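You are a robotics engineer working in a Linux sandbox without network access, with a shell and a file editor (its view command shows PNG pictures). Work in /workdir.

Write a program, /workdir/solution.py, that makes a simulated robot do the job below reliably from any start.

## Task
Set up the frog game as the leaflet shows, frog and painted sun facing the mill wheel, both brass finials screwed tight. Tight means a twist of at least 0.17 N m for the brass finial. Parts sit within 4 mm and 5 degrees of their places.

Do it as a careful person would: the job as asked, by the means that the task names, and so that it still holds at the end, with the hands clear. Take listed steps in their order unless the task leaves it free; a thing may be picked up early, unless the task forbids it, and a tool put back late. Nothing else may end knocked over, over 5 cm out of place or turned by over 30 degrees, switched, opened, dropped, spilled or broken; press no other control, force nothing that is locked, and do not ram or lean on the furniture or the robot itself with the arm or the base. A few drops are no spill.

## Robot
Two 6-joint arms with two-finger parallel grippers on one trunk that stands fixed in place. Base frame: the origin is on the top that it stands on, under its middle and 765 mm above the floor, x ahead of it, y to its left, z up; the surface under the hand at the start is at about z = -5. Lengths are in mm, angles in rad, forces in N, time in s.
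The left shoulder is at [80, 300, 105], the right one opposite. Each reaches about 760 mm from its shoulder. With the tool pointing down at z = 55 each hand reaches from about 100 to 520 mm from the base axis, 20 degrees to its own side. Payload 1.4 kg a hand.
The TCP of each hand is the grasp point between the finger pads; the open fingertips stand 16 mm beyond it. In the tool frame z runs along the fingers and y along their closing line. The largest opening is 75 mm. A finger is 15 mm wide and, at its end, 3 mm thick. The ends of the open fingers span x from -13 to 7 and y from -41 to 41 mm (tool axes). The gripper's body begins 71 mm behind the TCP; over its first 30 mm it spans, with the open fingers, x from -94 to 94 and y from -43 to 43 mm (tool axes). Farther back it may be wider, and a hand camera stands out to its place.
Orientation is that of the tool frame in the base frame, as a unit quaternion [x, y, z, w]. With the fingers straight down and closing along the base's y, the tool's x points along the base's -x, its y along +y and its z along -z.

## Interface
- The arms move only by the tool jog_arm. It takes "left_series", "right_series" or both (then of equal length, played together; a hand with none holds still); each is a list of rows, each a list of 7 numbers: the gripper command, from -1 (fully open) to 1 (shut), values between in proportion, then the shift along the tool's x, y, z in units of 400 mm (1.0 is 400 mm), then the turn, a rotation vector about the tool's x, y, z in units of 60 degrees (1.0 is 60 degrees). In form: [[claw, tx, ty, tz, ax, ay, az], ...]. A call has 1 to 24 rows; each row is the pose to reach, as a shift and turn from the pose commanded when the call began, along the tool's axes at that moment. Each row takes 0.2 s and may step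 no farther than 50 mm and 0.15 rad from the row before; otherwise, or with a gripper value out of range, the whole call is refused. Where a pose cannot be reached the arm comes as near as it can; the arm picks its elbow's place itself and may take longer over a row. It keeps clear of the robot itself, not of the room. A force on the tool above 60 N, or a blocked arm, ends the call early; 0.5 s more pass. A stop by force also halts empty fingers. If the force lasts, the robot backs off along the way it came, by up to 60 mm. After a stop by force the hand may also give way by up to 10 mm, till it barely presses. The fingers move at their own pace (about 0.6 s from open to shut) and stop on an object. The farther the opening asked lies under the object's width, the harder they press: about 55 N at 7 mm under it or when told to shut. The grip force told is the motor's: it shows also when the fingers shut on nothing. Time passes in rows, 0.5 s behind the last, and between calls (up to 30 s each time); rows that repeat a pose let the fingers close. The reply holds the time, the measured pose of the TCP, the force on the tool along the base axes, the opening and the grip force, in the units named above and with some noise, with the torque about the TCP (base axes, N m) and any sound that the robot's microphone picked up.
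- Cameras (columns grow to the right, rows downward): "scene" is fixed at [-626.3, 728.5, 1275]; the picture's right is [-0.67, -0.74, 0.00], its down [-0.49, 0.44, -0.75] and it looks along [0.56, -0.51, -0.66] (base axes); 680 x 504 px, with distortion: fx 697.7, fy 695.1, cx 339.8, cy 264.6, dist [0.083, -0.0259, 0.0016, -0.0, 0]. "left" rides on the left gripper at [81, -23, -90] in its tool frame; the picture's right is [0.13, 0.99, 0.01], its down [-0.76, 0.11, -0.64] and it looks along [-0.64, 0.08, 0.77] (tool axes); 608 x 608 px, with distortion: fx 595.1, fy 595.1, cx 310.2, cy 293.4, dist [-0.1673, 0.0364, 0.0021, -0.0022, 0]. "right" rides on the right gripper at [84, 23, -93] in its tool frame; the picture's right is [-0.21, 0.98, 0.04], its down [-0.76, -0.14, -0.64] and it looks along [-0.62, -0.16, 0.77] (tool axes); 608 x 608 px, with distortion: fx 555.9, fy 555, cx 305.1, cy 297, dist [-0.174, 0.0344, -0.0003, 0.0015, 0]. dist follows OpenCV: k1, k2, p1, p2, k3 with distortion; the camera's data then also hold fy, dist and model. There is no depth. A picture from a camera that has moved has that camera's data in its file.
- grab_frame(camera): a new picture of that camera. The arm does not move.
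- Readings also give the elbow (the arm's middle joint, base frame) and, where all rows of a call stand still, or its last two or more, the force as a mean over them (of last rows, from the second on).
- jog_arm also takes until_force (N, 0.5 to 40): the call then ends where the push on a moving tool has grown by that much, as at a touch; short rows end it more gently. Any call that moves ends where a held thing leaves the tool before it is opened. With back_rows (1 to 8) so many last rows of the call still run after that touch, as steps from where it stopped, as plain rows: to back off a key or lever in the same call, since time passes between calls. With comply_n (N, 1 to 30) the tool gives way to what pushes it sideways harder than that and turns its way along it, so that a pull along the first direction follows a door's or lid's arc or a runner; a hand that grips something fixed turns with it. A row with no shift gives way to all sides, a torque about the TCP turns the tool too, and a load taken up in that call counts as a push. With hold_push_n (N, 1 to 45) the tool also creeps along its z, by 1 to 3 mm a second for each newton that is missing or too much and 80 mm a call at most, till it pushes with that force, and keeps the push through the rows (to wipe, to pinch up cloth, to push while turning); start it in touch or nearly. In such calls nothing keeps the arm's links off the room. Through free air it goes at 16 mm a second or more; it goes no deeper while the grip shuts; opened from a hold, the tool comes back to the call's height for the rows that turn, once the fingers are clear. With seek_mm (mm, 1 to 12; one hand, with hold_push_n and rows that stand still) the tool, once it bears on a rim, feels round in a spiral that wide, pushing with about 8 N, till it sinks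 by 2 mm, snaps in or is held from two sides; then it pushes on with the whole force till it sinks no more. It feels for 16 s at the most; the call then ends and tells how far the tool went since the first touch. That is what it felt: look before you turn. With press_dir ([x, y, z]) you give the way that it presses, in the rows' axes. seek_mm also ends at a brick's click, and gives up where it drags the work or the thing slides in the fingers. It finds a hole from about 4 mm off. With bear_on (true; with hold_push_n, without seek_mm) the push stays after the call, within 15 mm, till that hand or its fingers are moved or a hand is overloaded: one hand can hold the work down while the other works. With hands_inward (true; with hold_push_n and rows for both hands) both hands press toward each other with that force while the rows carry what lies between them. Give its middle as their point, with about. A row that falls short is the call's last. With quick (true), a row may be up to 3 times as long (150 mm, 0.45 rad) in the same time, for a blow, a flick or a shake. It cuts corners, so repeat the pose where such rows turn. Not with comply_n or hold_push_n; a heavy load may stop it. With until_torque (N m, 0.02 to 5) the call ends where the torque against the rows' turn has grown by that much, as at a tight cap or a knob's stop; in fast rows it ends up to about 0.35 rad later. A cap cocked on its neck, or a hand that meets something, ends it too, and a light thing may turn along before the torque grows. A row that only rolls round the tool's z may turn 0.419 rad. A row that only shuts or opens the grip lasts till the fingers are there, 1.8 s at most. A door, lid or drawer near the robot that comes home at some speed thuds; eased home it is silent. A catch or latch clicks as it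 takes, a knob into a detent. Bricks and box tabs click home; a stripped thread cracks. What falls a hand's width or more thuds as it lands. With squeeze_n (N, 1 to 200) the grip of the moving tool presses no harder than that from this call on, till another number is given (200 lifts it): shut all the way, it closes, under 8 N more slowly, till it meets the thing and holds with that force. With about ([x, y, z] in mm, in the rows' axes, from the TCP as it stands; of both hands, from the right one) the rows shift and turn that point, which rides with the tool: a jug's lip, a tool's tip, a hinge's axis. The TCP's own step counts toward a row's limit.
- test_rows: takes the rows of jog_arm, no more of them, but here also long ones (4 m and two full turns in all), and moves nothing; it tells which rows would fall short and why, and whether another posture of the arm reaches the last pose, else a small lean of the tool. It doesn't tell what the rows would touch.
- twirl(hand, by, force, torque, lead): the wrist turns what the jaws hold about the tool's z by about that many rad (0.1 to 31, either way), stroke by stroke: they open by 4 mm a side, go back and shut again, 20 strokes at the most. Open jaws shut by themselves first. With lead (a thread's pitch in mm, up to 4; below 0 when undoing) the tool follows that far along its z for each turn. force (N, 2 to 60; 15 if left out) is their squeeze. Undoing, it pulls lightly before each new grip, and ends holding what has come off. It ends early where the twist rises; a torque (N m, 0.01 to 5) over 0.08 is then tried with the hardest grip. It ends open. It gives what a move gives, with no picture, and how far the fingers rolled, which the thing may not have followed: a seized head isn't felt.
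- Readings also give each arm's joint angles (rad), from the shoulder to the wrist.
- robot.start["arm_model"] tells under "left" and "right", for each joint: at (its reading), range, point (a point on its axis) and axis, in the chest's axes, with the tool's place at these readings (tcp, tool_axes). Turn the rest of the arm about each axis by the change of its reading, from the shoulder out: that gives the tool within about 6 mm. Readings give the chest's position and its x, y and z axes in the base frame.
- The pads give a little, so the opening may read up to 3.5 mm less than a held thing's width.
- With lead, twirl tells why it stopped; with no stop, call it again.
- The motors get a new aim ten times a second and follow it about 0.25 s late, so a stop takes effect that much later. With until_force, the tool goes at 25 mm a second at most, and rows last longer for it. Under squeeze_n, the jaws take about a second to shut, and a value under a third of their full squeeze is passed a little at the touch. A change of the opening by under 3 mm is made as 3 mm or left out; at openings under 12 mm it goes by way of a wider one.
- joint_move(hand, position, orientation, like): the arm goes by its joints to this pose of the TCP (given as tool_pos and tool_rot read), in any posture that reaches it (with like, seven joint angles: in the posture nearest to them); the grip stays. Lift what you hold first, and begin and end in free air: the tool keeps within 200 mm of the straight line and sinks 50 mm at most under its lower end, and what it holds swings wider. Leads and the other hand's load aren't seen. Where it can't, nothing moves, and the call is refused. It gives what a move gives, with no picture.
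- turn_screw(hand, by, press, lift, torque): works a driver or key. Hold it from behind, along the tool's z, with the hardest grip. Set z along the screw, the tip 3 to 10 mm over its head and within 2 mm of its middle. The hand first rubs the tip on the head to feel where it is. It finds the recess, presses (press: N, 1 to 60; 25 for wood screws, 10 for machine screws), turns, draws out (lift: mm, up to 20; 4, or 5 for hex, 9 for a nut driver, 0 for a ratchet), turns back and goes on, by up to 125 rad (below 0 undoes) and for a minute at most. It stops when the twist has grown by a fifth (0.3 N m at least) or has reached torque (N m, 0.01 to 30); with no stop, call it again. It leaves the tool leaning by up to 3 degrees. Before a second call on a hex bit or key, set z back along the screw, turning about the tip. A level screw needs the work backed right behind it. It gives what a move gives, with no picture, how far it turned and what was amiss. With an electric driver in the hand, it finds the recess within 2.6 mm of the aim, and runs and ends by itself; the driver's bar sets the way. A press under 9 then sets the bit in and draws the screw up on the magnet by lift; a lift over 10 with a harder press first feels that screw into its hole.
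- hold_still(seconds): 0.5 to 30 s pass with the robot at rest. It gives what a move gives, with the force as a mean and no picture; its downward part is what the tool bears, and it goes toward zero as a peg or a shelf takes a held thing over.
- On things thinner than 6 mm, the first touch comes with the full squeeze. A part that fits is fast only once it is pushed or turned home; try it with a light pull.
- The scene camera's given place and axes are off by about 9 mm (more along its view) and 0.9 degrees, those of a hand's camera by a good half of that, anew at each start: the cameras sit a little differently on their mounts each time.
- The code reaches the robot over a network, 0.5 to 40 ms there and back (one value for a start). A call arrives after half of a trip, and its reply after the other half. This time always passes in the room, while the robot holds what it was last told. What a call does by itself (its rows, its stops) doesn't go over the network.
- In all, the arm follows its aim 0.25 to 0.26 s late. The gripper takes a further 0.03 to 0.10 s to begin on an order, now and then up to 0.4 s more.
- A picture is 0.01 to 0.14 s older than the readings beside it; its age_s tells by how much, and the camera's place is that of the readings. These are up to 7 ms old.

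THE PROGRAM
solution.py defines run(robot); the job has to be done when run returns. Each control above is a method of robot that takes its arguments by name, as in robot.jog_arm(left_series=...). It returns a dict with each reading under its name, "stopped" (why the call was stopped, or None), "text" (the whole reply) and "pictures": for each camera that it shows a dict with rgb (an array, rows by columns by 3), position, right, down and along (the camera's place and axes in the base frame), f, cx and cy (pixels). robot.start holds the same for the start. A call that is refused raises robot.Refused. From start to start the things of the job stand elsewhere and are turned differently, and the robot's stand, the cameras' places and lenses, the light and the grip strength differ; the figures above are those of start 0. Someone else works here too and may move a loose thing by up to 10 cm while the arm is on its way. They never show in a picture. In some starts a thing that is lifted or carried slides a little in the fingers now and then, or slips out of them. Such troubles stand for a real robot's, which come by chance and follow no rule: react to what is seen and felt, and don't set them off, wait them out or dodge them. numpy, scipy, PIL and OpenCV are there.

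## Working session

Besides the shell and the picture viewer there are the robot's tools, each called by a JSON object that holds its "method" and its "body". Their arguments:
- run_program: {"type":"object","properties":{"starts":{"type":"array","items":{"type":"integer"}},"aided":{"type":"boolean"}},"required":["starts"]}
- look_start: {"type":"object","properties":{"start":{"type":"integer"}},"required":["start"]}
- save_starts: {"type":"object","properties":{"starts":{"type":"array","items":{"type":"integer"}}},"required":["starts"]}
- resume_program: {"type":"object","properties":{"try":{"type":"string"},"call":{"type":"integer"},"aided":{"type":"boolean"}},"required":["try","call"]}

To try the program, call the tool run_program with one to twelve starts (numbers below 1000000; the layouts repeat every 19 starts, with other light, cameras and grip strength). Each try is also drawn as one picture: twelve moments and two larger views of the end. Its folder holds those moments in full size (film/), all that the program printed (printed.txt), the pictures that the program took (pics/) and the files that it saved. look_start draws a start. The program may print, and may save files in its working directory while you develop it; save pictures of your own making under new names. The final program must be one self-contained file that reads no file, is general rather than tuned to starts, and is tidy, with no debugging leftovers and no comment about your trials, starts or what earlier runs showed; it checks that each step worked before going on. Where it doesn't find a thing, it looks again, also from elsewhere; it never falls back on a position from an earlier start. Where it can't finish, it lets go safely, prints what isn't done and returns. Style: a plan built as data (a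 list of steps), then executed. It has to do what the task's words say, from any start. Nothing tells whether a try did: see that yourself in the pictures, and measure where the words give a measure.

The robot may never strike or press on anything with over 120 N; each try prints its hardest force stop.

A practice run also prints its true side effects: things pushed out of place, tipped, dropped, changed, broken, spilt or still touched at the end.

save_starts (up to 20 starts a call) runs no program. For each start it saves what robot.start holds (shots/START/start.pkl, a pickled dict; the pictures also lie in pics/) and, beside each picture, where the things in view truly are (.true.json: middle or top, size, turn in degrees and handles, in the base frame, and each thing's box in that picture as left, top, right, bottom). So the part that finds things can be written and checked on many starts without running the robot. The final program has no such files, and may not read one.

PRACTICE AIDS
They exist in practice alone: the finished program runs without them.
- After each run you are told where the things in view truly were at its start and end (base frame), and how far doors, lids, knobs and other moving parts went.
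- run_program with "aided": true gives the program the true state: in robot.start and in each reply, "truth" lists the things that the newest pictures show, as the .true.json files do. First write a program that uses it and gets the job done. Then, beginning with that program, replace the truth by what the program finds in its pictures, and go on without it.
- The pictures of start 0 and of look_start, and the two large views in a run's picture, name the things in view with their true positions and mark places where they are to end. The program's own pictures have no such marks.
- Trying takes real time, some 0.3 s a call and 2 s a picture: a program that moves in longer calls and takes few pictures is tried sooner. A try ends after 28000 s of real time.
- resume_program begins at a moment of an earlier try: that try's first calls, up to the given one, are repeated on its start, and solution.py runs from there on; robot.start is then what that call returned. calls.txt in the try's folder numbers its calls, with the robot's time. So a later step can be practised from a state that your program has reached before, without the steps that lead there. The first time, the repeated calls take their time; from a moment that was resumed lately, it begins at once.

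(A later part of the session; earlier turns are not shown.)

```bash
cd /workdir; cat src/e_room.py; cat src/f_find.py
```

```text
# ---------------------------------------------------------------- keeping clear

@dataclass(eq=False)
class Thing:
    kind: Kind
    pose: np.ndarray
    seat: np.ndarray = None

    @property
    def middle(self):
        return apply(self.pose, self.kind.solid.middle)


def box_distance(points, bounds):
    out = np.maximum(bounds[0] - points, points - bounds[1])
    return np.linalg.norm(out.clip(0), axis=-1) + out.max(-1).clip(None, 0)


def arm_balls(arm, joints, width, load=None):
    """Centres and radii of balls that fill the hand with its load, and then the arm's links."""
    shoulder, elbow, pitch, wrist, tool = arm.links(joints)
    camera = arm.mount[:3, 3]
    balls = [gripper_balls(width), [(*camera, 21)], [(*(u * camera + (1 - u) * np.array([-10, 0, -110])), 16)
                                                   for u in (0.3, 0.65)]]
    if load is not None:
        balls.append(np.c_[apply(load[1], load[0].kind.balls[:, :3]), load[0].kind.balls[:, 3]])
    chain = [(tool, np.vstack(balls)), (pitch, [(0, 0, 0, 42), (0, 0, 40, 40)]),
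             (elbow, [(-60, 0, z, 40) for z in range(0, 241, 48)]),
             (shoulder, [(0, 0, z, 48) for z in range(104, 265, 53)])]
    centres = [np.asarray(b)[:, :3] @ np.swapaxes(f[..., :3, :3], -1, -2) + f[..., None, :3, 3] for f, b in chain]
    return np.concatenate(centres, -2).astype(np.float32), np.concatenate([np.asarray(b)[:, 3] for _, b in chain])


class Room:
    """What is known to stand on the table."""

    FAR = 40.0

    def __init__(self, arms):
        self.arms = arms
        self.things, self.false = [], []
        self.zones = [(np.eye(4), np.array(bounds)) for bounds in OFF_LIMITS]
        self.unseen = []
        self.table = 0.0
        self.random = np.random.default_rng(0)

    def of(self, name):
        return [t for t in self.things if t.kind.name == name]

    def screens(self, point, skip=()):
        """The things that may hide something at a point."""
        return [(t.kind.solid, t.pose, 0.7) for t in self.things
                if t not in skip and np.linalg.norm(t.middle - point) < 60 + 2.5 * t.kind.solid.radius]

    def level(self, points):
        """The height of whatever bears a thing that lies at each of the points."""
        points = np.asarray(points)
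        height = np.full(points.shape[:-1], self.table)
        for thing in self.things:
            if thing.kind.name in BEARERS:
                over = (np.abs(apply(inv(thing.pose), points)[..., :2]) < thing.kind.bounds[0, 1, :2]).all(-1)
                height = np.where(over, np.maximum(height, thing.pose[2, 3]), height)
        return height

    def bare(self, eye, points):
        """Whether the points show from an eye past the big things."""
        return ~np.any([t.kind.solid.hides(apply(inv(t.pose), points), apply(inv(t.pose), eye))
                        for t in self.things if np.ptp(t.kind.solid.corners[:, 2]) > 60 < t.kind.solid.radius], 0)

    def spots(self, arm, step):
        """A grid of places round the cabinet, within the arm's reach, where a part could lie."""
        spots = apply(self.of("cabinet")[0].pose, block(np.arange(-420, 240, step), np.arange(-540, 500, step), [0]))
        far = np.linalg.norm(spots[:, :2] - arm.base[:2], axis=1)
        spots = spots[(far > 110) & (far < 660) & (spots[:, 0] > -60)]
        return np.c_[spots[:, :2], self.level(spots)]

    def boxes(self, skip=()):
        held = [arm.load[0] for arm in self.arms if arm.load]
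        return [(t.pose, b) for t in self.things if t not in skip and t not in held for b in t.kind.bounds]

    def distance(self, points, radii, boxes):
        """How far balls stay from the boxes, up to FAR."""
        flat, reach = points.reshape(-1, 3), np.broadcast_to(radii, points.shape[:-1]).ravel()
        apart = np.full(len(flat), self.FAR, np.float32)
        low, high = flat.T - (reach + self.FAR), flat.T + (reach + self.FAR)
        least, most = low.min(1), high.max(1)
        for pose, bounds in boxes:
            corners = apply(pose, block(*bounds.T))
            a, b = corners.min(0), corners.max(0)
            if (a < most).all() and (b > least).all():
                near = np.flatnonzero(low[2] < b[2])
                for k in (0, 1):
                    near = near[(low[k, near] < b[k]) & (high[k, near] > a[k])]
                apart[near] = np.minimum(apart[near], box_distance(apply(inv(pose), flat[near]), bounds) - reach[near])
        return apart.reshape(points.shape[:-1])

    def clearance(self, arm, joints, width=None, load=None, skip=(), alone=False):
        """The least distance of the arm from everything else, for each row of joints."""
        joints = np.reshape(joints, (-1, 6))
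        if not len(joints):
            return np.zeros(0)
        points, radii = arm_balls(arm, joints, arm.width if width is None else width, load)
        bulk = radii > 15
        spare = np.where(bulk, 4.0, 0.0)
        apart = np.minimum(self.distance(points, radii, self.zones + self.unseen + self.boxes(skip)), points[..., 2] - radii - self.table) - spare
        hand = slice(0, len(radii) - 12)
        column = np.hypot(*(points[:, hand, :2] - arm.base[:2]).T).T - 62
        apart[:, hand] = np.minimum(apart[:, hand], np.maximum(column, points[:, hand, 2] - 160) - radii[hand])
        least = apart.min(1)
        front = np.flatnonzero(bulk[hand])[-3:]
        own = np.linalg.norm(points[:, front, None] - points[:, None, -8:], axis=-1) - radii[front, None] - radii[-8:]
        least = np.minimum(least, own.min((1, 2)) + 10)
        for other in self.arms:
            if other is not arm and not alone:
                centres, sizes = arm_balls(other, other.joints, other.width, other.load)
                centres, sizes = np.vstack([centres, other.base]), np.r_[sizes, 70]
                near = (np.linalg.norm(centres[:, None] - points[:, 0], axis=-1) < 420).any(0)
                between_arms = cdist(points[near].reshape(-1, 3), centres) - sizes
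                least[near] = np.minimum(least[near], (between_arms.min(1).reshape(-1, len(radii)) - radii).min(1) - 45)
        return least

    def route(self, arm, goal, margin=18.0):
        """Joint angles that lead to `goal` with room to spare, or None."""
        start = arm.joints
        ends = self.clearance(arm, [start, goal], load=arm.load)
        end_points = arm.forward(np.array([start, goal]))[:, :3, 3]

        def free(a, b):
            way = np.linspace(a, b, int(effort(a, b) / 0.035) + 2)
            from_ends = np.linalg.norm(arm.forward(way)[:, None, :3, 3] - end_points, axis=-1)
            needed = np.minimum(margin, (np.minimum(ends, margin) - 1.5 + 0.15 * from_ends).min(1))
            return (self.clearance(arm, way, load=arm.load) >= needed).all()

        def raised(joints):
            lifts = [arm.solve(shift(0, 0, up) @ arm.forward(joints)) for up in (40, 90)]
            return [q for q, room in lifts if room > 0.02] + [
                np.clip(joints + tilt, *(arm.range.T + arm.offset + [[0.03], [-0.03]]))
                for tilt in ([0, -0.15, 0, 0, 0, 0], [0, -0.35, 0, 0, 0, 0], [0, -0.3, -0.2, 0, 0, 0],
                             [0, -0.6, 0, 0, 0, 0], [0, -0.4, 0.3, -0.3, 0, 0])]

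        if free(start, goal):
            return [goal]
        around = (start + goal) / 2 + self.random.normal(size=(150, 6)) * [0.4, 0.35, 0.35, 0.4, 0.3, 0.5] - [0, 0.3, 0, 0, 0, 0]
        around = around[arm.solve(arm.forward(around))[1] > 0.05]
        nodes = np.vstack([raised(start), raised(goal), around])
        nodes = np.vstack([start, nodes[self.clearance(arm, nodes, load=arm.load) > margin][:60], goal])
        lengths, checked = effort(nodes[:, None], nodes) + 0.15, {}
        lengths[0, -1] = np.inf
        for _ in range(250):
            total, before = dijkstra(lengths, indices=0, return_predecessors=True)
            if not np.isfinite(total[-1]):
                break
            path = [len(nodes) - 1]
            while path[0]:
                path.insert(0, before[path[0]])
            for leg in zip(path, path[1:]):
                if leg not in checked:
                    checked[leg] = free(*nodes[list(leg)])
                if not checked[leg]:
                    lengths[leg] = np.inf
                    break
            else:
                return list(nodes[path[1:]])
        return None

    def in_sight(self, arm, eyes, point, skip=()):
        """For each eye, the share of a small ball round `point` that things and the other arm leave in view."""
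        spots = point + 8 * np.vstack([np.eye(3), -np.eye(3)[:2]])[:, None]
        lines = spots + np.linspace(0.25, 1, 18)[:, None, None, None] ** 2 * (eyes - spots)
        apart = self.distance(lines, 0.0, self.boxes(skip))
        for other in self.arms:
            if other is not arm:
                centres, sizes = arm_balls(other, other.joints, other.width)
                apart = np.minimum(apart, (cdist(lines.reshape(-1, 3), centres) - sizes).min(1).reshape(apart.shape))
        return (apart.min(0) > 1).mean(0)

    def vantages(self, arm, point, distance, skip=(), steep=0.5):
        """Joints from which the hand's camera sees `point` just beyond the fingertips, the sides
        from which it then looks, and the share that is hidden."""
        rots = LOOKING.copy()
        sight = arm.mount[:3, 3] + distance * unit(np.array([0, 0, 50]) - arm.mount[:3, 3])
        rots[:, :3, 3] = point - rots[:, :3, :3] @ sight
        joints, room = arm.solve(rots)
        eyes = (rots @ arm.mount)[:, :3, 3]
        good = np.flatnonzero((room > 0.08) & (joints[:, 1] > -0.5) & (unit(eyes - point)[:, 2] > steep))
        good = good[::len(good) // 150 + 1]
        good = good[self.clearance(arm, joints[good], load=arm.load) > 22]
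        hidden = 1 - self.in_sight(arm, eyes[good], point, skip) if len(good) else np.zeros(0)
        return joints[good], unit(eyes[good] - point), hidden

    # ------------------------------------------------------------ grips

    def grip_costs(self, arm, thing, poses, rise, wanted=None):
        """The cost of each grip on a thing at each of its poses; infinite where the arm can't do it.

        The hand must be able to come and go along its fingers, and to rise with the thing.
        """
        kind = thing.kind
        tools = np.asarray(poses)[:, None] @ kind.grips
        stages = [tools, tools @ shift(0, 0, -APPROACH / 2), tools @ shift(0, 0, -APPROACH), shift(0, 0, rise) @ tools]
        joints, room = arm.solve(np.array(stages))
        room = room.min(0)
        costs = np.where((room > 0.04) & (True if wanted is None else wanted), 0.06 / room.clip(0.02), np.inf)
        for width in np.unique(kind.widths):
            for stage in joints:
                left = np.isfinite(costs) & (kind.widths == width)
                clear = self.clearance(arm, stage[left], min(width + GRIP_SPARE, OPEN_WIDTH), skip=[thing], alone=True)
                costs[left] += np.where(clear > 0.3, 0.5 / (1 + clear.clip(0)) ** 1.5, np.inf)
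        return costs

    def free_spots(self, arm, thing):
        """A few places on the table, in easy reach, where a thing can be set down for a new grip."""
        ring = [arm.base[:2] + r * np.array([np.cos(a), np.sin(a)])
                for r in (210, 250, 290, 330) for a in np.arange(-95, 50, 9) * DEG]
        spots = np.c_[ring, np.full(len(ring), self.table + 4)]
        clear = self.distance(spots, 45.0, self.zones + self.boxes([thing]))
        chosen = []
        for k in np.argsort(-clear.clip(None, 30) + np.abs(np.linalg.norm(spots - arm.base, axis=1) - 270) / 10):
            if clear[k] > 0 and all(np.linalg.norm(spots[k] - s) > 110 for s in chosen):
                chosen.append(spots[k])
        return [s - 4 * Z for s in chosen[:3]]

    def next_grip(self, arm, thing, goals, rise, shunned=()):
        """The grip to take now, and the pose to bring the thing to: a goal, or a stop on the way."""
        kind = thing.kind
        now = self.grip_costs(arm, thing, [thing.pose], min(kind.depth, 30) + 8)[0] + kind.costs
        now[list(shunned)] += 3
        if not np.isfinite(now).any():
            raise Trouble(f"the {kind.name} can't be gripped where it is")
        direct = now + self.grip_costs(arm, thing, goals, rise, np.isfinite(now))
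        if direct.min() < DIRECT_LIMIT:
            goal, grip = np.unravel_index(direct.argmin(), direct.shape)
            return grip, goals[goal], True
        last = self.grip_costs(arm, thing, goals, rise).min(0) + kind.costs
        rest = kind.rests[0]
        stops = np.array([shift(spot) @ turn(Z, yaw) @ rest @ flip for spot in self.free_spots(arm, thing)
                          for yaw in np.arange(0, 360, 20) * DEG
                          for flip in (kind.twins if kind.name == "bridge" else kind.twins[:1])])
        costs = self.grip_costs(arm, thing, stops, 20) if len(stops) else np.full((1, len(now)), np.inf)
        onward = (costs + last).min(1)
        further = (costs + onward[:, None]).min(0) + kind.costs + STOP_COST
        total = now + costs + STOP_COST + np.minimum(onward, (costs + further).min(1))[:, None]
        if np.isfinite(direct.min()) and direct.min() <= total.min():
            goal, grip = np.unravel_index(direct.argmin(), direct.shape)
            return grip, goals[goal], True
        if not np.isfinite(total.min()):
            raise Trouble(f"no grip brings the {kind.name} to its place")
        stop, grip = np.unravel_index(total.argmin(), total.shape)
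        return grip, stops[stop], False


OFF_LIMITS = [[(-60, -55, -20), (55, 55, 900)], [(475, 175, -20), (900, 900, 230)], [(560, 90, -20), (900, 900, 230)],
              [(300, 345, -20), (900, 900, 600)], [(370, 290, -20), (900, 900, 600)]]
APPROACH, GRIP_SPARE = 36.0, 12.0
DIRECT_LIMIT, STOP_COST = 3.0, 1.5
LOOKING = np.array([tool_rot(*angles) for angles in itertools.product(
    np.arange(-180, 180, 15) * DEG, np.arange(0, 71, 14) * DEG, np.arange(-110, 111, 22) * DEG)])


def effort(a, b):
    return np.linalg.norm((a - b) * [1, 1, 0.8, 0.6, 0.5, 0.4], axis=-1)


# ---------------------------------------------------------------- finding things

TILE = 40.0
BEARERS = ("cabinet", "board", "rack")
PARTS = {"panel": 1, "fence": 2, "post": 2, "wheel": 1, "frog": 1, "bridge": 2, "finial": 2, "fork": 2}


def spread(mm, degrees):
    return np.diag(np.r_[np.broadcast_to(mm, 3), np.broadcast_to(degrees, 3) * DEG])


def spread_about(axes, doubt):
    """A doubt that holds along and about `axes`, which is a pose in the thing's own frame."""
    rot = axes[:3, :3]
    return np.block([[rot, np.cross(axes[:3, 3], rot.T).T], [np.zeros((3, 3)), rot]]) @ doubt


def lying_doubt(kind, pose, mm, degrees):
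    """A doubt along the room's axes, about the middle of a thing."""
    return spread_about(inv(pose) @ shift(apply(pose, kind.solid.middle)), spread(mm, degrees))


def ways_to_lie(kind, yaws=None):
    """Poses on the ground at the origin, turned in steps that move the outline by a few mm."""
    poses = []
    for rest in kind.rests:
        reach = np.linalg.norm(apply(rest, kind.solid.corners)[:, :2], axis=1).max()
        alike = sum((rest @ twin @ inv(rest))[2, 2] > 0.999 for twin in kind.twins)
        low, high = yaws or (0, 2 * np.pi / alike)
        poses += [turn(Z, yaw) @ rest for yaw in np.linspace(low, high, int((high - low) * reach / 8) + 2)[:-1]]
    return np.array(poses)


def overlap(one, other):
    """How deep two things would lie in each other."""
    return -min(b.kind.solid.distance(apply(inv(b.pose) @ a.pose, a.kind.core)).min()
                for a, b in ((one, other), (other, one)))


def likeness(colours, kind):
    """1 for colours that are those of a kind, down to 0 for those far from it."""
    red, green, blue = np.moveaxis(colours + 0.01, -1, 0)
    return np.clip(2 - np.hypot(green / red - kind.tint[0], blue / red - kind.tint[1]) / kind.tint[2], 0, 1)


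def colours_at(views, points, screens):
    """The colours of the points, wherever they show."""
    colours = [np.zeros((0, 3))]
    for view in views:
        uv = view.project(points)
        shown = view.inside(uv)
        for solid, pose, _ in [*screens, *view.screens]:
            shown &= ~solid.hides(apply(inv(pose), points), apply(inv(pose), view.pose[:3, 3]), 1.5)
        colours.append(sample(view.image, uv)[shown])
    return np.vstack(colours)


def sun_side(views, pose, screens):
    """Above 0 if the sun is painted on the +y face of a panel at this pose, below 0 if on the other."""
    votes = 0
    for view in views:
        side = unit(apply(inv(pose), view.pose[:3, 3]) - SUN)[1]
        disc = SUN + block(range(-16, 17, 4), [3 * np.sign(side)], range(-12, 21, 4))
        colours = colours_at([view], apply(pose, disc), screens)
        votes += side * np.where(colours[:, 2] < 0.3 * colours[:, 0], 1, -1).sum()
    return votes


class Finder:
    """Finds things by their outlines in a set of views."""

    SCALE = 3

    def __init__(self, room, views):
        self.room, self.views = room, views
        self.clear = [view.open_map() for view in views]
        self.unknown = [clear[::self.SCALE, ::self.SCALE].copy() for clear in self.clear]
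        self.maps = [view.edge_maps(self.SCALE, clear) for view, clear in zip(views, self.clear)]
        for thing in room.things:
            self.strike_out(thing)

    def strike_out(self, thing):
        """Takes the edges that a known thing accounts for out of the maps."""
        solid = thing.kind.solid
        for view, maps, unknown in zip(self.views, self.maps, self.unknown):
            _, uv, normal, _ = shown_edges(view, solid, thing.pose, ())
            u, v = np.rint(uv.T / self.SCALE + MAP_BORDER).astype(int)
            for slant, down, right in itertools.product((-1, 0, 1), range(-2, 3), range(-2, 3)):
                cells = (slants(normal) + slant) % SLANTS, v + down, u + right
                maps[cells] = maps[cells].clip(None, 0)
            if len(uv) and thing.kind.name not in BEARERS:
                unknown *= view.open_map([(solid, thing.pose, 0.0)])[::self.SCALE, ::self.SCALE]
                maps *= np.pad(unknown, MAP_BORDER)

    def shares(self, spots, radius):
        """For each view and spot, how well the ground round the spot shows."""
        around = radius * 0.5 * block((-1, 0, 1), (-1, 0, 1), (0,)) + 15 * Z
        return np.array([sample(clear, view.project(spots[:, None] + around), cv2.BORDER_CONSTANT).mean(1)
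                         * self.room.bare(view.pose[:3, 3], spots + 25 * Z)
                         * np.minimum(1, (300 + 2 * radius) / np.linalg.norm(view.pose[:3, 3] - spots, axis=1))
                         for view, clear in zip(self.views, self.clear)])

    def tinted(self, kind):
        """For each view, a map of what is not yet known and has the colour of a kind."""
        return [cv2.GaussianBlur(likeness(view.image[::self.SCALE, ::self.SCALE], kind) ** 3 * unknown, (0, 0), 2)
                for view, unknown in zip(self.views, self.unknown)]

    def busy(self, kind, spots, count):
        """The spots where most views show edges in a kind's colour that nothing accounts for."""
        shares, inner = self.shares(spots, 30.0), slice(MAP_BORDER, -MAP_BORDER)
        edges = [sample(cv2.GaussianBlur(maps[:, inner, inner].max(0).clip(0) * (tinted + 0.03), (0, 0), 8),
                        view.project(spots[None] + 15 * Z) / self.SCALE)[0]
                 for view, maps, tinted in zip(self.views, self.maps, self.tinted(kind))]
        return spots[np.argsort(-(shares * np.sqrt(edges)).sum(0) / (shares.sum(0) + 0.7))[:count]]

    def search(self, kind, spots, poses, count):
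        """The likeliest of the poses, each tried all over the tiles round some spots."""
        ticks, tinted, found = np.arange(-TILE / 2, TILE / 2, 2.5), self.tinted(kind), []
        core = kind.core[::len(kind.core) // 5 + 1] @ np.swapaxes(poses[:, :3, :3], 1, 2) + poses[:, None, :3, 3]
        tiles = []
        for places in spots[:, None] + block(ticks, ticks, (0,)):
            if kind.name in PARTS:
                places[:, 2] = self.room.level(places)
            high = places[:, 2] > self.room.table + 30
            tiles += [tile for tile in (places[high], places[~high]) if len(tile)]
        middles = np.array([tile.mean(0) for tile in tiles])
        for tile, middle, share in zip(tiles, middles, self.shares(middles, kind.solid.radius).T):
            best, total = [k for k in np.argsort(-share)[:5] if share[k] > 0.2], np.zeros((len(poses), len(tile)))
            for k in best:
                view = self.views[k]
                uv = view.project(middle + core)[:, :, None] + (view.project(tile) - view.project(middle))
                total += sweep(view, self.maps[k], self.SCALE, kind.solid, shift(middle) @ poses, tile - middle)
                total += 0.2 * sample(tinted[k], uv / self.SCALE).mean(1)
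            found += [(total[k].max() / (len(best) + 1), shift(tile[total[k].argmax()]) @ poses[k])
                      for k in np.argsort(-total.max(1))[:3] if len(best) > 1]
        chosen = []
        for _, pose in sorted(found, key=lambda f: -f[0]):
            if len(chosen) < count and not any(far < 10 and angle < 0.3 for far, angle in (gap(pose, p) for p in chosen)):
                chosen.append(pose)
        return chosen

    def refine(self, kind, pose, mm, degrees):
        middle = apply(pose, kind.solid.middle)
        share = self.shares(middle[None] - 15 * Z, kind.solid.radius)[:, 0]
        views = [self.views[k] for k in np.argsort(-share)[:7] if share[k] > 0.15]
        screens = self.room.screens(middle)
        fit = fit_solid(views, kind.solid, pose, lying_doubt(kind, pose, mm, degrees), screens, (12, 8, 5, 3, 2, 2), 0.9)
        colours = colours_at(views, apply(fit.pose, kind.core), screens)
        fit.score *= 0.5 + 0.5 * likeness(np.median(colours, 0), kind) if len(colours) else 0.5
        return fit

    def adopt(self, name, fits, least):
        """Adds the best of the fits that lies in no known thing to the room.  Gives the new thing, or None."""
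        for fit in sorted(fits, key=lambda f: -f.weight):
            thing = Thing(KINDS[name], fit.pose)
            others = [t for t in self.room.things + self.room.false if t.kind.name not in BEARERS]
            if fit.weight > least and all(overlap(thing, other) < 2 for other in others):
                trace('found', name, fit.weight, thing.middle)
                self.room.things.append(thing)
                self.strike_out(thing)
                return thing
        return None

    def find_part(self, name, spots):
        kind = KINDS[name]
        poses = self.search(kind, self.busy(kind, spots, 40), ways_to_lie(kind), 10)
        return self.adopt(name, [self.refine(kind, pose, 3, 6) for pose in poses], 0.45)

    def find_fixture(self, kind, spots):
        """Finds a thing that stands on the table, about in line with the cabinet."""
        room = self.room
        ahead = heading(room.of("cabinet")[0].pose)
        spots = np.c_[spots[:, :2], np.full(len(spots), room.table)]
        poses = self.search(kind, spots, ways_to_lie(kind, (ahead - 0.45, ahead + 0.45)), 5)
        return self.adopt(kind.name, [self.refine(kind, pose, (6, 6, 1.5), (0.2, 0.3, 2)) for pose in poses], 0.45)

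    def find_at(self, name, pose):
        """Finds a part that stands at about this pose."""
        kind, middle = KINDS[name], apply(pose, KINDS[name].solid.middle)
        views = [self.views[k] for k in np.argsort(-self.shares(middle[None] - 15 * Z, 60.0)[:, 0])[:6]]
        poses = [pose @ about(kind.solid.middle, turn(Z, yaw * DEG)) for yaw in range(-6, 7, 3)]
        doubt = lying_doubt(kind, pose, 3, 2)
        return self.adopt(name, [find_solid(views, kind.solid, poses, 14, doubt, self.room.screens(middle), 0.9)], 0.4)
```

```bash
cd /workdir; cat src/g_job.py; cat dev.py; cat lib.py; cat sim.py; cat b.sh
```

```text
# ---------------------------------------------------------------- the work

class Lost(Trouble):
    """A part is not where it was thought to be."""


class Worker:
    """Looks at things, takes them and seats them."""

    def __init__(self, robot):
        self.robot = robot
        self.right, self.left = self.arms = Arm(robot, "right"), Arm(robot, "left")
        self.room = Room(self.arms)
        self.cabinet = None

    # ------------------------------------------------------------ moving

    def travel(self, arm, joints):
        arm.droop = np.zeros(6)
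        for _ in range(3):
            path = self.room.route(arm, joints) or self.room.route(arm, joints, 7.0)
            if path is None:
                break
            arm.follow(path, 30.0 if arm.load else 45.0, 3)
            if not arm.cut_short or (arm.load and arm.width < 2):
                return
            trace('travel cut short', arm.name, [l[:200] for l in arm.text.split('\n') if 'reach' in l or 'topped' in l])
        raise Trouble(f"the {arm.name} arm finds no way")

    def travel_to(self, arm, tool):
        joints, room = arm.solve(tool)
        if room < 0:
            raise Trouble(f"a place is out of the {arm.name} arm's reach")
        self.travel(arm, joints)

    def line(self, arm, tool, pace=12.0, **options):
        joints, room = arm.straight(tool)
        if room < -0.01:
            raise Trouble(f"a place is out of the {arm.name} arm's reach")
        return arm.follow(joints, pace, **options)

    def visit(self, arm, options, costs):
        """Goes to the cheapest of several rows of joints that the arm finds a way to."""
        for k in np.argsort(costs)[:6]:
            try:
                self.travel(arm, options[k])
                return k
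            except Trouble:
                continue
        raise Trouble(f"the {arm.name} arm finds no place to look from")

    # ------------------------------------------------------------ seeing

    def screens(self, skip=()):
        return [(t.kind.solid, t.pose, 0.7) for t in self.room.things if t not in skip]

    def picture(self, arm):
        view = arm.picture()
        for other in self.arms:
            if other.load:
                other.load[0].pose = other.tool @ other.load[1]
            if other is not arm:
                view.screens.append((gripper_solid(round(other.width)), other.tool, 3.0))
        keep_view(view)
        return view

    def register(self, view, rough=False):
        """Finds the cabinet in a view.  Gives whether it was found."""
        cabinet, eye = self.cabinet.pose, view.pose[:3, 3]
        points, bare = apply(cabinet, CABINET_EDGES[0]), np.ones(len(CABINET_EDGES[0]), bool)
        for solid, pose, margin in view.screens + self.screens([self.cabinet]):
            bare[bare] = ~solid.hides(apply(inv(pose), points[bare]), apply(inv(pose), eye), 1.5)
        seen = inv(view.pose) @ cabinet
        if rough:
            fits = [fit_cabinet(view, s, (10, 6, 4, 3, 2, 2)) for s in guess_cabinet(view, seen) + [seen]]
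        else:
            fits = [fit_cabinet(view, seen, reaches, (2.5, 0.5 * DEG), bare) for reaches in ((14, 9, 5, 3, 2, 2), (5, 3, 2))]
        seen, agree, shown = max(fits, key=lambda f: f[1])
        trace('   register', view.arm.name, int(agree), shown, (inv(cabinet) @ view.pose @ seen)[:3, 3])
        if agree > (150 if rough else 35) and agree > (0.35 if rough else 0.45) * shown:
            view.on_cabinet = inv(seen)
        return view.on_cabinet is not None

    def look(self, arm, point, distance, before=(), skip=(), steep=0.5):
        """Takes a picture of a point, from a side unlike those of the views `before`."""
        options, costs = [], []
        for farther in (1, 1.35, 1.8):
            joints, sides, hidden = self.room.vantages(arm, point, distance * farther, skip, steep)
            cost = 0.3 * effort(joints, arm.joints) + 5 * hidden + 1.2 * farther
            for view in before:
                cost += 3 * np.exp(-(np.linalg.norm(sides - unit(view.pose[:3, 3] - point), axis=1) / 0.7) ** 2)
            options.append(joints)
            costs.append(cost)
        self.visit(arm, np.vstack(options), np.concatenate(costs))
        return self.picture(arm)

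    def find_cabinet(self):
        """Looks over the table, first where the scene camera shows green, till the cabinet's top shows."""
        arm, level = self.right, CABINET_HEIGHT - 5
        hint = green_patch(View(self.robot.start["pictures"]["scene"]), level)
        ahead = [np.array([arm.base[0] + 360, arm.base[1] + aside, level]) for aside in (0, 150, -150, 300)]
        views = []
        for point in ahead if hint is None else [hint, hint] + ahead:
            views.append(self.look(arm, point, 380, views[-1:]))
            middle = green_patch(views[-1], level)
            self.cabinet = Thing(KINDS["cabinet"], shift(point if middle is None else middle))
            if self.register(views[-1], rough=True):
                seen = views[-1].pose @ inv(views[-1].on_cabinet)
                self.cabinet.pose = shift(*seen[:2, 3], level) @ turn(Z, heading(seen))
                self.room.things = [self.cabinet]
                return views[-1]
        raise Trouble("the cabinet is not to be seen")

    def views_of_cabinet(self, arm, count):
        """Pictures of the cabinet from postures as unlike each other as can be."""
        middle, views = self.cabinet.pose[:3, 3], []
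        options = np.vstack([self.room.vantages(arm, middle + [dx, dy, 0], far, [self.cabinet], 0.42)[0]
                             for dx, dy, far in ((0, 0, 230), (-30, 0, 330), (0, 40 * arm.side, 420))])
        for _ in range(count):
            apart = cdist(options, [v.joints for v in views]).min(1) if views else 0
            self.visit(arm, options, 0.35 * effort(options, arm.joints) - apart)
            views.append(self.picture(arm))
            self.register(views[-1], rough=True)
        sight_fingers(arm, views)
        self.stand_by(arm)
        return [v for v in views if v.on_cabinet is not None]

    def calibrate(self):
        """Finds the cabinet, and learns the arms' errors from many views of it."""
        room = self.room
        anywhere = room.unseen = [(np.eye(4), np.array(b)) for b in UNSEEN_TABLE]
        for arm in self.arms:
            self.draw_in(arm)
        for _ in range(3):
            room.unseen = anywhere
            views = [self.find_cabinet()]
            room.unseen = [(shift(*self.cabinet.pose[:2, 3], 0), np.array(b)) for b in UNSEEN]
            views += self.views_of_cabinet(self.left, 9) + self.views_of_cabinet(self.right, 14)
            self.cabinet.pose, misses = calibrate(self.arms, views, self.cabinet.pose)
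            room.table = self.cabinet.pose[2, 3] - CABINET_HEIGHT
            trace('calibrated', len(views), misses)
            trace(*[(a.offset / DEG, a.sag / DEG, a.play / DEG, a.mount[:3, 3] - a.finger_mount[:3, 3], rotvec(a.stand) / DEG) for a in self.arms])
            if max(misses[0], misses[-1], 2 * np.median(misses)) < 3 and len(views) > 14:
                return
        raise Trouble("the views of the cabinet don't agree")

    def survey(self, centre, radius):
        """Takes pictures till each spot in reach round a centre has shown from three sides."""
        arm, room = self.right, self.room
        spots = room.spots(arm, 40.0)
        spots = spots[np.linalg.norm(spots[:, :2] - centre[:2], axis=1) < radius] + 15 * Z
        arm.grip(OPEN_WIDTH)
        options = np.vstack([room.vantages(arm, spot, 340, steep=0.6)[0][::3] for spot in spots[::len(spots) // 40 + 1]])
        eyes, lens = arm.forward(options) @ arm.mount, self.picture(arm)
        sides = eyes[:, None, :3, 3] - spots
        uv = lens.pixels(-sides @ eyes[:, :3, :3])
        shown = lens.inside(uv, 40) & (sample(lens.open_map(), uv) > 0.95)
        shown &= (np.linalg.norm(sides, axis=2) < 480) & (unit(sides)[..., 2] > 0.5)
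        sides, fresh, wanted, views = unit(sides), np.ones(shown.shape), np.full(len(spots), 3.0), []
        while len(views) < 30:
            gains = (shown * fresh) @ wanted.clip(0) ** 1.5
            if gains.max() < 6:
                break
            k = self.visit(arm, options, 0.12 * effort(options, arm.joints) - np.log(gains + 1e-3))
            views.append(self.picture(arm))
            wanted -= shown[k] * fresh[k]
            fresh = np.where(shown[k], np.minimum(fresh, np.linalg.norm(sides - sides[k], axis=2) / 0.5), fresh)
        trace('survey', len(views), len(options), np.histogram(wanted, [-99, 0.5, 1.5, 2.5, 4])[0])
        return views

    def draw_in(self, arm):
        """Brings the hand in toward its own shoulder, level, since something may hang over it; then raises it."""
        out = (arm.tool[:3, 3] - arm.base) * [1, 1, 0]
        self.line(arm, shift(190 * unit(out) - out + 8 * Z) @ arm.tool, 25.0)
        self.stand_by(arm)

    def stand_by(self, arm):
        self.travel_to(arm, STAND_BY[arm.name])

    def examine(self, arm, thing):
        """Finds a thing's exact pose in close views from several sides."""
        views = []
        for _ in range(3):
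            views.append(self.look(arm, thing.middle, 150 + 1.2 * thing.kind.solid.radius, views, [thing]))
        fit = refit(views, thing, self.screens([thing]))
        trace('examine', thing.kind.name, fit.score, fit.shown, gap(fit.pose, thing.pose), fit.slips.ravel())
        if fit.score < 0.3:
            raise Lost(f"the {thing.kind.name} is not where it was")
        thing.pose = fit.pose

    # ------------------------------------------------------------ taking and seating

    def take(self, arm, thing, grip):
        kind = thing.kind
        tool, width = kind.grips[grip], kind.widths[grip]
        arm.set_width(width + GRIP_SPARE)
        self.travel_to(arm, thing.pose @ tool @ shift(0, 0, -APPROACH))
        arm.shake(thing.pose @ tool @ shift(0, 0, -APPROACH))
        fit = fit_solid([self.picture(arm)], kind.solid, thing.pose, spread(0.8, 0.7), self.screens([thing]), wobble=0.1)
        trace('take', kind.name, width, fit.score, fit.shown, (inv(thing.pose @ tool) @ fit.pose @ tool)[:3, 3])
        if fit.score < 0.25:
            raise Lost(f"the {kind.name} is not where it was")
        thing.pose = fit.pose
        self.line(arm, thing.pose @ tool)
        before = inv(arm.tool) @ thing.pose
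        arm.grip(0, squeeze_n=200)
        trace('  shut', arm.width, (inv(thing.pose @ tool) @ arm.tool)[:3, 3], rotvec(inv(thing.pose @ tool) @ arm.tool) / DEG)
        held = inv(tool)
        held[[0, 2], 3] = before[[0, 2], 3]
        arm.load = (thing, held)
        self.line(arm, shift(0, 0, min(kind.depth, 30) + 8) @ arm.tool, 8.0)
        trace('  lifted', arm.width, arm.droop / DEG, arm.force, arm.torque)
        if arm.width < width - 5:
            arm.load = None
            raise Lost(f"the {kind.name} is not in the fingers")

    def sight_load(self, arm):
        """Measures how the held thing sits in the fingers.  Gives the view."""
        (thing, held), view = arm.load, self.picture(arm)
        rot = held[:3, :3].T
        doubt = np.block([[rot, np.cross(inv(held)[:3, 3], rot.T).T], [np.zeros((3, 3)), rot]]) @ spread((2, 0.5, 2), (1, 4, 1))
        fit = max((fit_solid([view], thing.kind.solid, arm.tool @ held, doubt, self.screens([thing]), reaches, 0.05)
                   for reaches in ((16, 11, 8, 5, 3, 2, 2), (6, 4, 3, 2, 2))), key=lambda f: f.score)
        trace('  load', thing.kind.name, fit.score, fit.shown, (inv(arm.tool) @ fit.pose @ inv(held))[:3, 3], rotvec(inv(arm.tool) @ fit.pose @ inv(held)) / DEG)
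        arm.load = (thing, inv(arm.tool) @ fit.pose)
        return view

    def anchored(self, views):
        """The views that show the cabinet, with their cameras placed by it."""
        views = [v for v in views if self.register(v)]
        for view in views:
            moved = self.cabinet.pose @ view.on_cabinet @ inv(view.pose)
            view.pose = moved @ view.pose
            view.screens[0] = (view.screens[0][0], moved @ view.screens[0][1], 1.0)
        return views

    def locate_load(self, arm, views, held, span):
        """The pose on the tool that puts the held thing where the views show it against the cabinet."""
        thing, views = arm.load[0], self.anchored(views)
        fit = find_solid(views, thing.kind.solid, arm.tool @ held, span, spread(span / 2, span / 5), self.screens([thing]), 0.1)
        trace('  locate', len(views), fit.score, fit.shown, fit.pose[:3, 3] - (arm.tool @ held)[:3, 3], rotvec(fit.pose @ inv(arm.tool @ held)) / DEG, fit.slips.ravel(), *[unit(v.pose[:3, 3] - fit.pose[:3, 3]) for v in views] * (span > 2))
        keep_fit(views, thing.kind.name, fit)
        return inv(arm.tool) @ fit.pose

    def let_go(self, arm, width):
        thing, held = arm.load
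        arm.relax()
        thing.pose, arm.load = arm.tool @ held, None
        arm.grip(width + GRIP_SPARE)
        self.line(arm, arm.tool @ shift(0, 0, -APPROACH))

    def set_down(self, arm, pose):
        thing, width = arm.load[0], arm.width
        self.travel_to(arm, shift(0, 0, 20) @ pose @ inv(arm.load[1]))
        self.sight_load(arm)
        self.line(arm, shift(0, 0, 4) @ pose @ inv(arm.load[1]), 6.0)
        arm.settle(shift(0, 0, 4) @ pose @ inv(arm.load[1]), 1.0, 2)
        self.line(arm, shift(0, 0, -3) @ pose @ inv(arm.load[1]), 3.0)
        trace('  set down', (inv(pose) @ arm.tool @ arm.load[1])[:3, 3], arm.strain / DEG)
        self.let_go(arm, width)

    def enter(self, arm, goal):
        """Finds the seat's mouth with the held thing.  Gives how the thing sits on the tool."""
        depth = arm.load[0].kind.depth
        tip = np.array([0, 0, -depth])
        self.travel_to(arm, shift(0, 0, depth + 12) @ goal @ inv(arm.load[1]))
        views = [self.sight_load(arm)]
        views = views * self.register(views[0])
        while len(views) < 2:
            views.append(self.look(self.left, apply(goal, 15 * Z), 260, views, [self.cabinet], 0.25))
        held = self.locate_load(arm, views, arm.load[1], 6.0)
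        for attempt in range(6):
            self.line(arm, shift(0, 0, depth + 6) @ goal @ inv(held), 5.0)
            for _ in range(4):
                arm.settle(shift(0, 0, depth + 6) @ goal @ inv(held), apply(held, tip), 0.7, 3)
                held = self.locate_load(arm, [self.picture(a) for a in {v.arm for v in views}], held, 1.0)
                off = apply(arm.tool @ held, tip) - apply(goal, tip)
                trace('  hover', off, rotvec(inv(goal) @ arm.tool @ held) / DEG)
                if np.hypot(*off[:2]) < 0.6:
                    break
            for height in (3, 1, -2, -6):
                self.line(arm, shift(0, 0, depth + height) @ goal @ inv(held), 2.0)
                arm.trim(shift(0, 0, depth + height) @ goal @ inv(held), apply(held, tip), np.array([0.5, 0.5, 0.5]) * (height > 0))
                off = apply(arm.tool @ held, tip) - apply(goal, tip)
                trace('  down', height, off - depth * Z, rotvec(inv(goal) @ arm.tool @ held) / DEG, arm.force)
            if off[2] < depth - 3:
                return held
        raise Trouble("no way in")

    def seat(self, arm, goal):
        thing, width = arm.load[0], arm.width
        held = self.enter(arm, goal)
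        self.lower(arm, goal, held)
        self.let_go(arm, width)

    def lower(self, arm, goal, held):
        height, stuck = (inv(goal) @ arm.tool @ held)[2, 3], 0
        while height > 0.7 and stuck < 4:
            aim = shift(0, 0, max(height - 7, -2)) @ goal @ inv(held)
            if stuck:
                arm.shake(aim, 1.0, ((arm.tool @ held)[:3, 3], -2.0 * stuck * Z))
            else:
                self.line(arm, aim, 4.0)
            off = inv(goal) @ arm.tool @ held
            trace('  lower', stuck, off[:3, 3], rotvec(off) / DEG, arm.force, arm.torque)
            height, stuck = off[2, 3], stuck + 1 if off[2, 3] > height - 2.5 else 0
        return height


STAND_BY = {"left": shift(150, 470, 260) @ tool_rot(1.1, 0.7), "right": shift(200, -290, 260) @ tool_rot(0.1, 0.7)}
UNSEEN_TABLE = [[(-100, -900, -20), (900, -400, 90)], [(200, -400, -20), (900, 230, 90)],
                [(170, -200, -20), (900, 220, 155)], [(510, -900, -20), (900, 900, 290)]]
UNSEEN = [[(-600, -650, 0), (400, 650, 80)], [(-280, 110, 0), (120, 430, 155)], [(130, -480, 0), (400, 60, 290)]]


def refit(views, thing, screens):
    return max((fit_solid(views, thing.kind.solid, thing.pose @ twist(v), spread(4, 4), screens, reaches)
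                for v, reaches in (([0] * 6, (20, 14, 10, 7, 5, 3, 2, 2)), ([0] * 6, (9, 6, 4, 3, 2, 2)))),
               key=lambda f: f.score)

import pickle, time
np.set_printoptions(precision=2, suppress=True, linewidth=200)
def truth_of(reply):
    T={}
    for t in reply.get('truth',[]): T.setdefault(t['name'].split()[-1],[]).append(t)
    return T
def dump(name,views,**kw):
    out=[]
    for v in views:
        d={k:x for k,x in v.__dict__.items() if k not in('cache','arm','screens')}; d['hand']=v.arm.name if v.arm else None; out.append(d)
    pickle.dump((out,kw),open(name,'wb'))
def undump(name):
    out,kw=pickle.load(open(name,'rb')); V=[]
    for d in out:
        v=View.__new__(View); v.__dict__.update(d); v.cache={}; v.arm=None; v.screens=[]; V.append(v)
    return V,kw
def truth_things(T,W=np.eye(4)):
    "rough poses from the truth lists (tilted things are guessed)"
    out=[]
    for name,K in KINDS.items():
        for t in T.get(name,[]):
            if name in('board','leaflet','rack'): continue
            yaw=t['yaw']+{'bridge':0,'panel':180}.get(name,90); rest=K.rests[0]
            if name=='bridge': rest=turn(X,np.pi/2) if t['tilt']>45 else np.eye(4)
            elif name in('wheel','panel','fence','cabinet') or t['tilt']<20: rest=np.eye(4)
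            else: rest=min(K.rests,key=lambda r:abs(np.arccos(r[2,2])/DEG-t['tilt']))
            rot=frame((turn(Z,yaw*DEG)@rest)[:3,:3]); P=shift(t['centre'])@rot@shift(-K.solid.middle)
            if t['tilt']>20 and name!='wheel': P[2,3]+=t['foot_top_z'][0]-apply(P,K.solid.corners)[:,2].min()
            out.append(Thing(K,W@P))
    return out
def saved_truth(s):
    import json; T={}
    for c in ('scene','left','right'):
        for t in json.load(open(f'/workdir/shots/{s}/pics/000_{c}.true.json'))['things']:
            L=T.setdefault(t['name'].split()[-1],[])
            if all(x['centre']!=t['centre'] for x in L): L.append(t)
    return T
SEATS=[('frog',shift(0,0,0)),('fork',shift(-85,27,0)),('fork',shift(-85,-27,0)),('wheel',shift(-85,0,25)),
  ('bridge',shift(-85,80,0)@turn(Z,np.pi/2)),('bridge',shift(-85,-80,0)@turn(Z,np.pi/2)),('post',shift(110,125,0)),('post',shift(110,-125,0)),
  ('panel',shift(110,0,0)@turn(Z,np.pi/2)),('fence',shift(-30,125,0)),('fence',shift(-30,-125,0)),('finial',shift(110,125,100)),('finial',shift(110,-125,100))]
def truth_room(arms,T,W=np.eye(4)):
    room=Room(arms); room.things=truth_things(T,W); cab=room.of('cabinet')[0].pose; room.table=cab[2,3]-62
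    room.things.append(Thing(KINDS['board'],cab@shift(-85,-280,-54)))
    room.zones.append((cab@shift(223,-201,-62+133)@turn(Y,20*DEG),np.array([(-8,-195,-145),(30,195,145)])))
    return room,cab
KEPT=[];FITS=[];STRAIN=[]
def trace(*a):
    def f(x):
        if isinstance(x,(float,np.floating)): return '%.2f'%x
        if isinstance(x,tuple): return '('+' '.join(map(f,x))+')'
        if isinstance(x,np.ndarray) and x.ndim==1: return '['+' '.join('%.2f'%y if abs(y)<10 else '%.1f'%y for y in x)+']'
        return str(x)
    LOG.write(' '.join(map(f,a))+'\n'); LOG.flush()
import sys
LOG=sys.stdout
def keep_view(v): v.n=len(KEPT); v.mount=v.arm.mount; KEPT.append(v); [setattr(x,'cache',{}) for x in KEPT[-30:-29]]
def keep_fit(views,name,fit): FITS.append(([v.n for v in views],name,fit.pose,fit.slips,fit.score))
def keep_strain(arm): STRAIN.append((arm.name,arm.joints,arm.strain,arm.force,arm.torque))
ARMKEYS=('offset','sag','play','stand','mount','told_mount','finger_mount','lash','claw','commanded')
def save_state(w,name):
    pickle.dump(dict(arms={a.name:{k:getattr(a,k) for k in ARMKEYS} for a in w.arms},things=[(t.kind.name,t.pose,t.seat) for t in w.room.things],zones=w.room.zones,table=w.room.table,
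      loads={a.name:(w.room.things.index(a.load[0]),a.load[1]) for a in w.arms if a.load}),open(name,'wb'))
    trace('STATE',name,'call',w.robot.n)
def load_state(w,name):
    s=pickle.load(open(name,'rb'))
    for d in s['arms'].values():
        if 'base' in d: d['stand']=shift(d.pop('base'))
    for a in w.arms: a.__dict__.update(s['arms'][a.name]); a.motors=None; a.note(w.robot.start)
    w.room.things=[Thing(KINDS[n],p,q) for n,p,q in s['things']]; w.room.zones=s['zones']; w.room.table=s['table']; w.cabinet=w.room.of('cabinet')[0]
    for a in w.arms:
        if a.name in s['loads']: i,h=s['loads'][a.name]; a.load=(w.room.things[i],h)
def truth_start(robot):
    w=Worker(robot); T=truth_of(robot.start)
    w.calibrate(); cab=w.cabinet.pose; c=T['cabinet'][0]
    W=cab@inv(shift(*c['centre'][:2],c['foot_top_z'][1])@turn(Z,(c['yaw']+90)*DEG))
    room,_=truth_room(w.arms,T,W); room.things=[t for t in room.things if t.kind.name!='cabinet']+[w.cabinet]; w.room=room
    room.zones.append((np.eye(4),np.array([(470,130,0),(800,600,240)]))); room.zones.append((np.eye(4),np.array([(280,330,0),(800,600,390)])))
    return w
class Spy:
    "logs odd reply lines and true moves of things"
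    def __init__(s,robot): s.robot=robot; s.start=robot.start; s.Refused=robot.Refused; s.n=0; s.truths=[]; s.known=None
    def __getattr__(s,name):
        def call(**k):
            r=getattr(s.robot,name)(**k); s.n+=1
            odd=[l[:160] for l in r['text'].split('\n') if l.strip() and not l.startswith(('left','right','time_s','chest','truth','picture','Picture'))] if name!='grab_frame' else []
            if odd or r['stopped']: trace('   !',s.n,r['stopped'],odd)
            if name=='grab_frame' and 'truth' in r: s.truths.append((s.n,[{k:t.get(k) for k in('name','centre','yaw','tilt','foot_top_z')} for t in r['truth']])); s.last=truth_of(r)
            return r
        return call
def run(robot):
    global LOG,SPY
    robot=SPY=Spy(robot)
    import traceback
    LOG=open('log.txt','w')
    try: main(robot)
    except Exception: trace(traceback.format_exc()); print(traceback.format_exc()[-100:])
    if KEPT: dump('views.pkl',KEPT[-30:],fits=FITS)
    pickle.dump(robot.truths,open('truths.pkl','wb'))
def resumed(robot,name):
    robot.start['pictures']=pickle.load(open('/workdir/shots/0/start.pkl','rb'))['pictures']
    w=Worker(robot); load_state(w,'/workdir/runs/'+name); return w
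import glob
exec(''.join(open(f).read() for f in sorted(glob.glob('/workdir/src/[a-x]_*.py')))+open('/workdir/dev.py').read())
class Fake:
    def __init__(s,n): s.start=pickle.load(open(f'/workdir/shots/{n}/start.pkl','rb'))
def survey_of(s):
    w=Worker(Fake(s)); load_state(w,f'/workdir/sv/n{s}.pkl'); V,_=undump(f'/workdir/sv/{s}.pkl'); R=w.right
    for v in V: v.arm=R; v.pose=R.forward(R.true_joints(v.joints,v.lash))@R.mount; v.screens=[(gripper_solid(round(v.width)),v.pose@inv(R.mount),1.0)]
    T={}
    for n,L in pickle.load(open(f'/workdir/sv/t{s}.pkl','rb')):
        for t in L:
            k='rack' if t['name']=='fence board' else t['name'].split()[-1]
            if all(np.linalg.norm(np.subtract(x['centre'],t['centre']))>6 for x in T.setdefault(k,[])): T[k].append(t)
    c=T['cabinet'][0]; W=w.cabinet.pose@inv(shift(*c['centre'][:2],c['foot_top_z'][1])@turn(Z,(c['yaw']+90)*DEG))
    return w,V,T,W
def upright(v,size):
    up=(inv(v.pose)[:3,:3]@Z)[:2]; k=int(round(np.arctan2(up[0],-up[1])/(np.pi/2)))%4
    return cv2.resize(np.rot90(v.rgb[...,::-1],k).copy(),(size,size),interpolation=cv2.INTER_AREA)
"kinematic stand-in for the robot: no physics, pictures are blank"
from lib import *
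class Kin(Fake):
    def __init__(s,n):
        super().__init__(n); s.state=dict(s.start); s.calls=0; s.rows=0
        s.pose={a:frame(Rotation.from_quat(s.start[a+'_tool_rot']).as_matrix(),s.start[a+'_tool_pos']) for a in('left','right')}
        s.mount={a:inv(s.pose[a])@View(s.start['pictures'][a]).told for a in s.pose}
    def jog_arm(s,**k):
        for a in s.pose:
            if a+'_series' in k:
                r=np.array(k[a+'_series'][-1]); s.rows+=len(k[a+'_series']); s.pose[a]=s.pose[a]@twist(np.r_[r[1:4]*400,r[4:]*60*DEG])
                s.state.update({a+'_tool_pos':s.pose[a][:3,3],a+'_tool_rot':Rotation.from_matrix(s.pose[a][:3,:3]).as_quat(),a+'_width':37.5*(1-r[0])})
        s.calls+=1; return dict(s.state,stopped=None,text='')
    def grab_frame(s,camera):
        P=s.pose[camera]@s.mount[camera]; s.calls+=1
        return dict(pictures={camera:dict(s.start['pictures'][camera],position=P[:3,3],right=P[:3,0],down=P[:3,1],along=P[:3,2])})
cd /workdir; cat src/[a-x]_*.py dev.py $1 > solution.py; python3 -m py_compile solution.py
```

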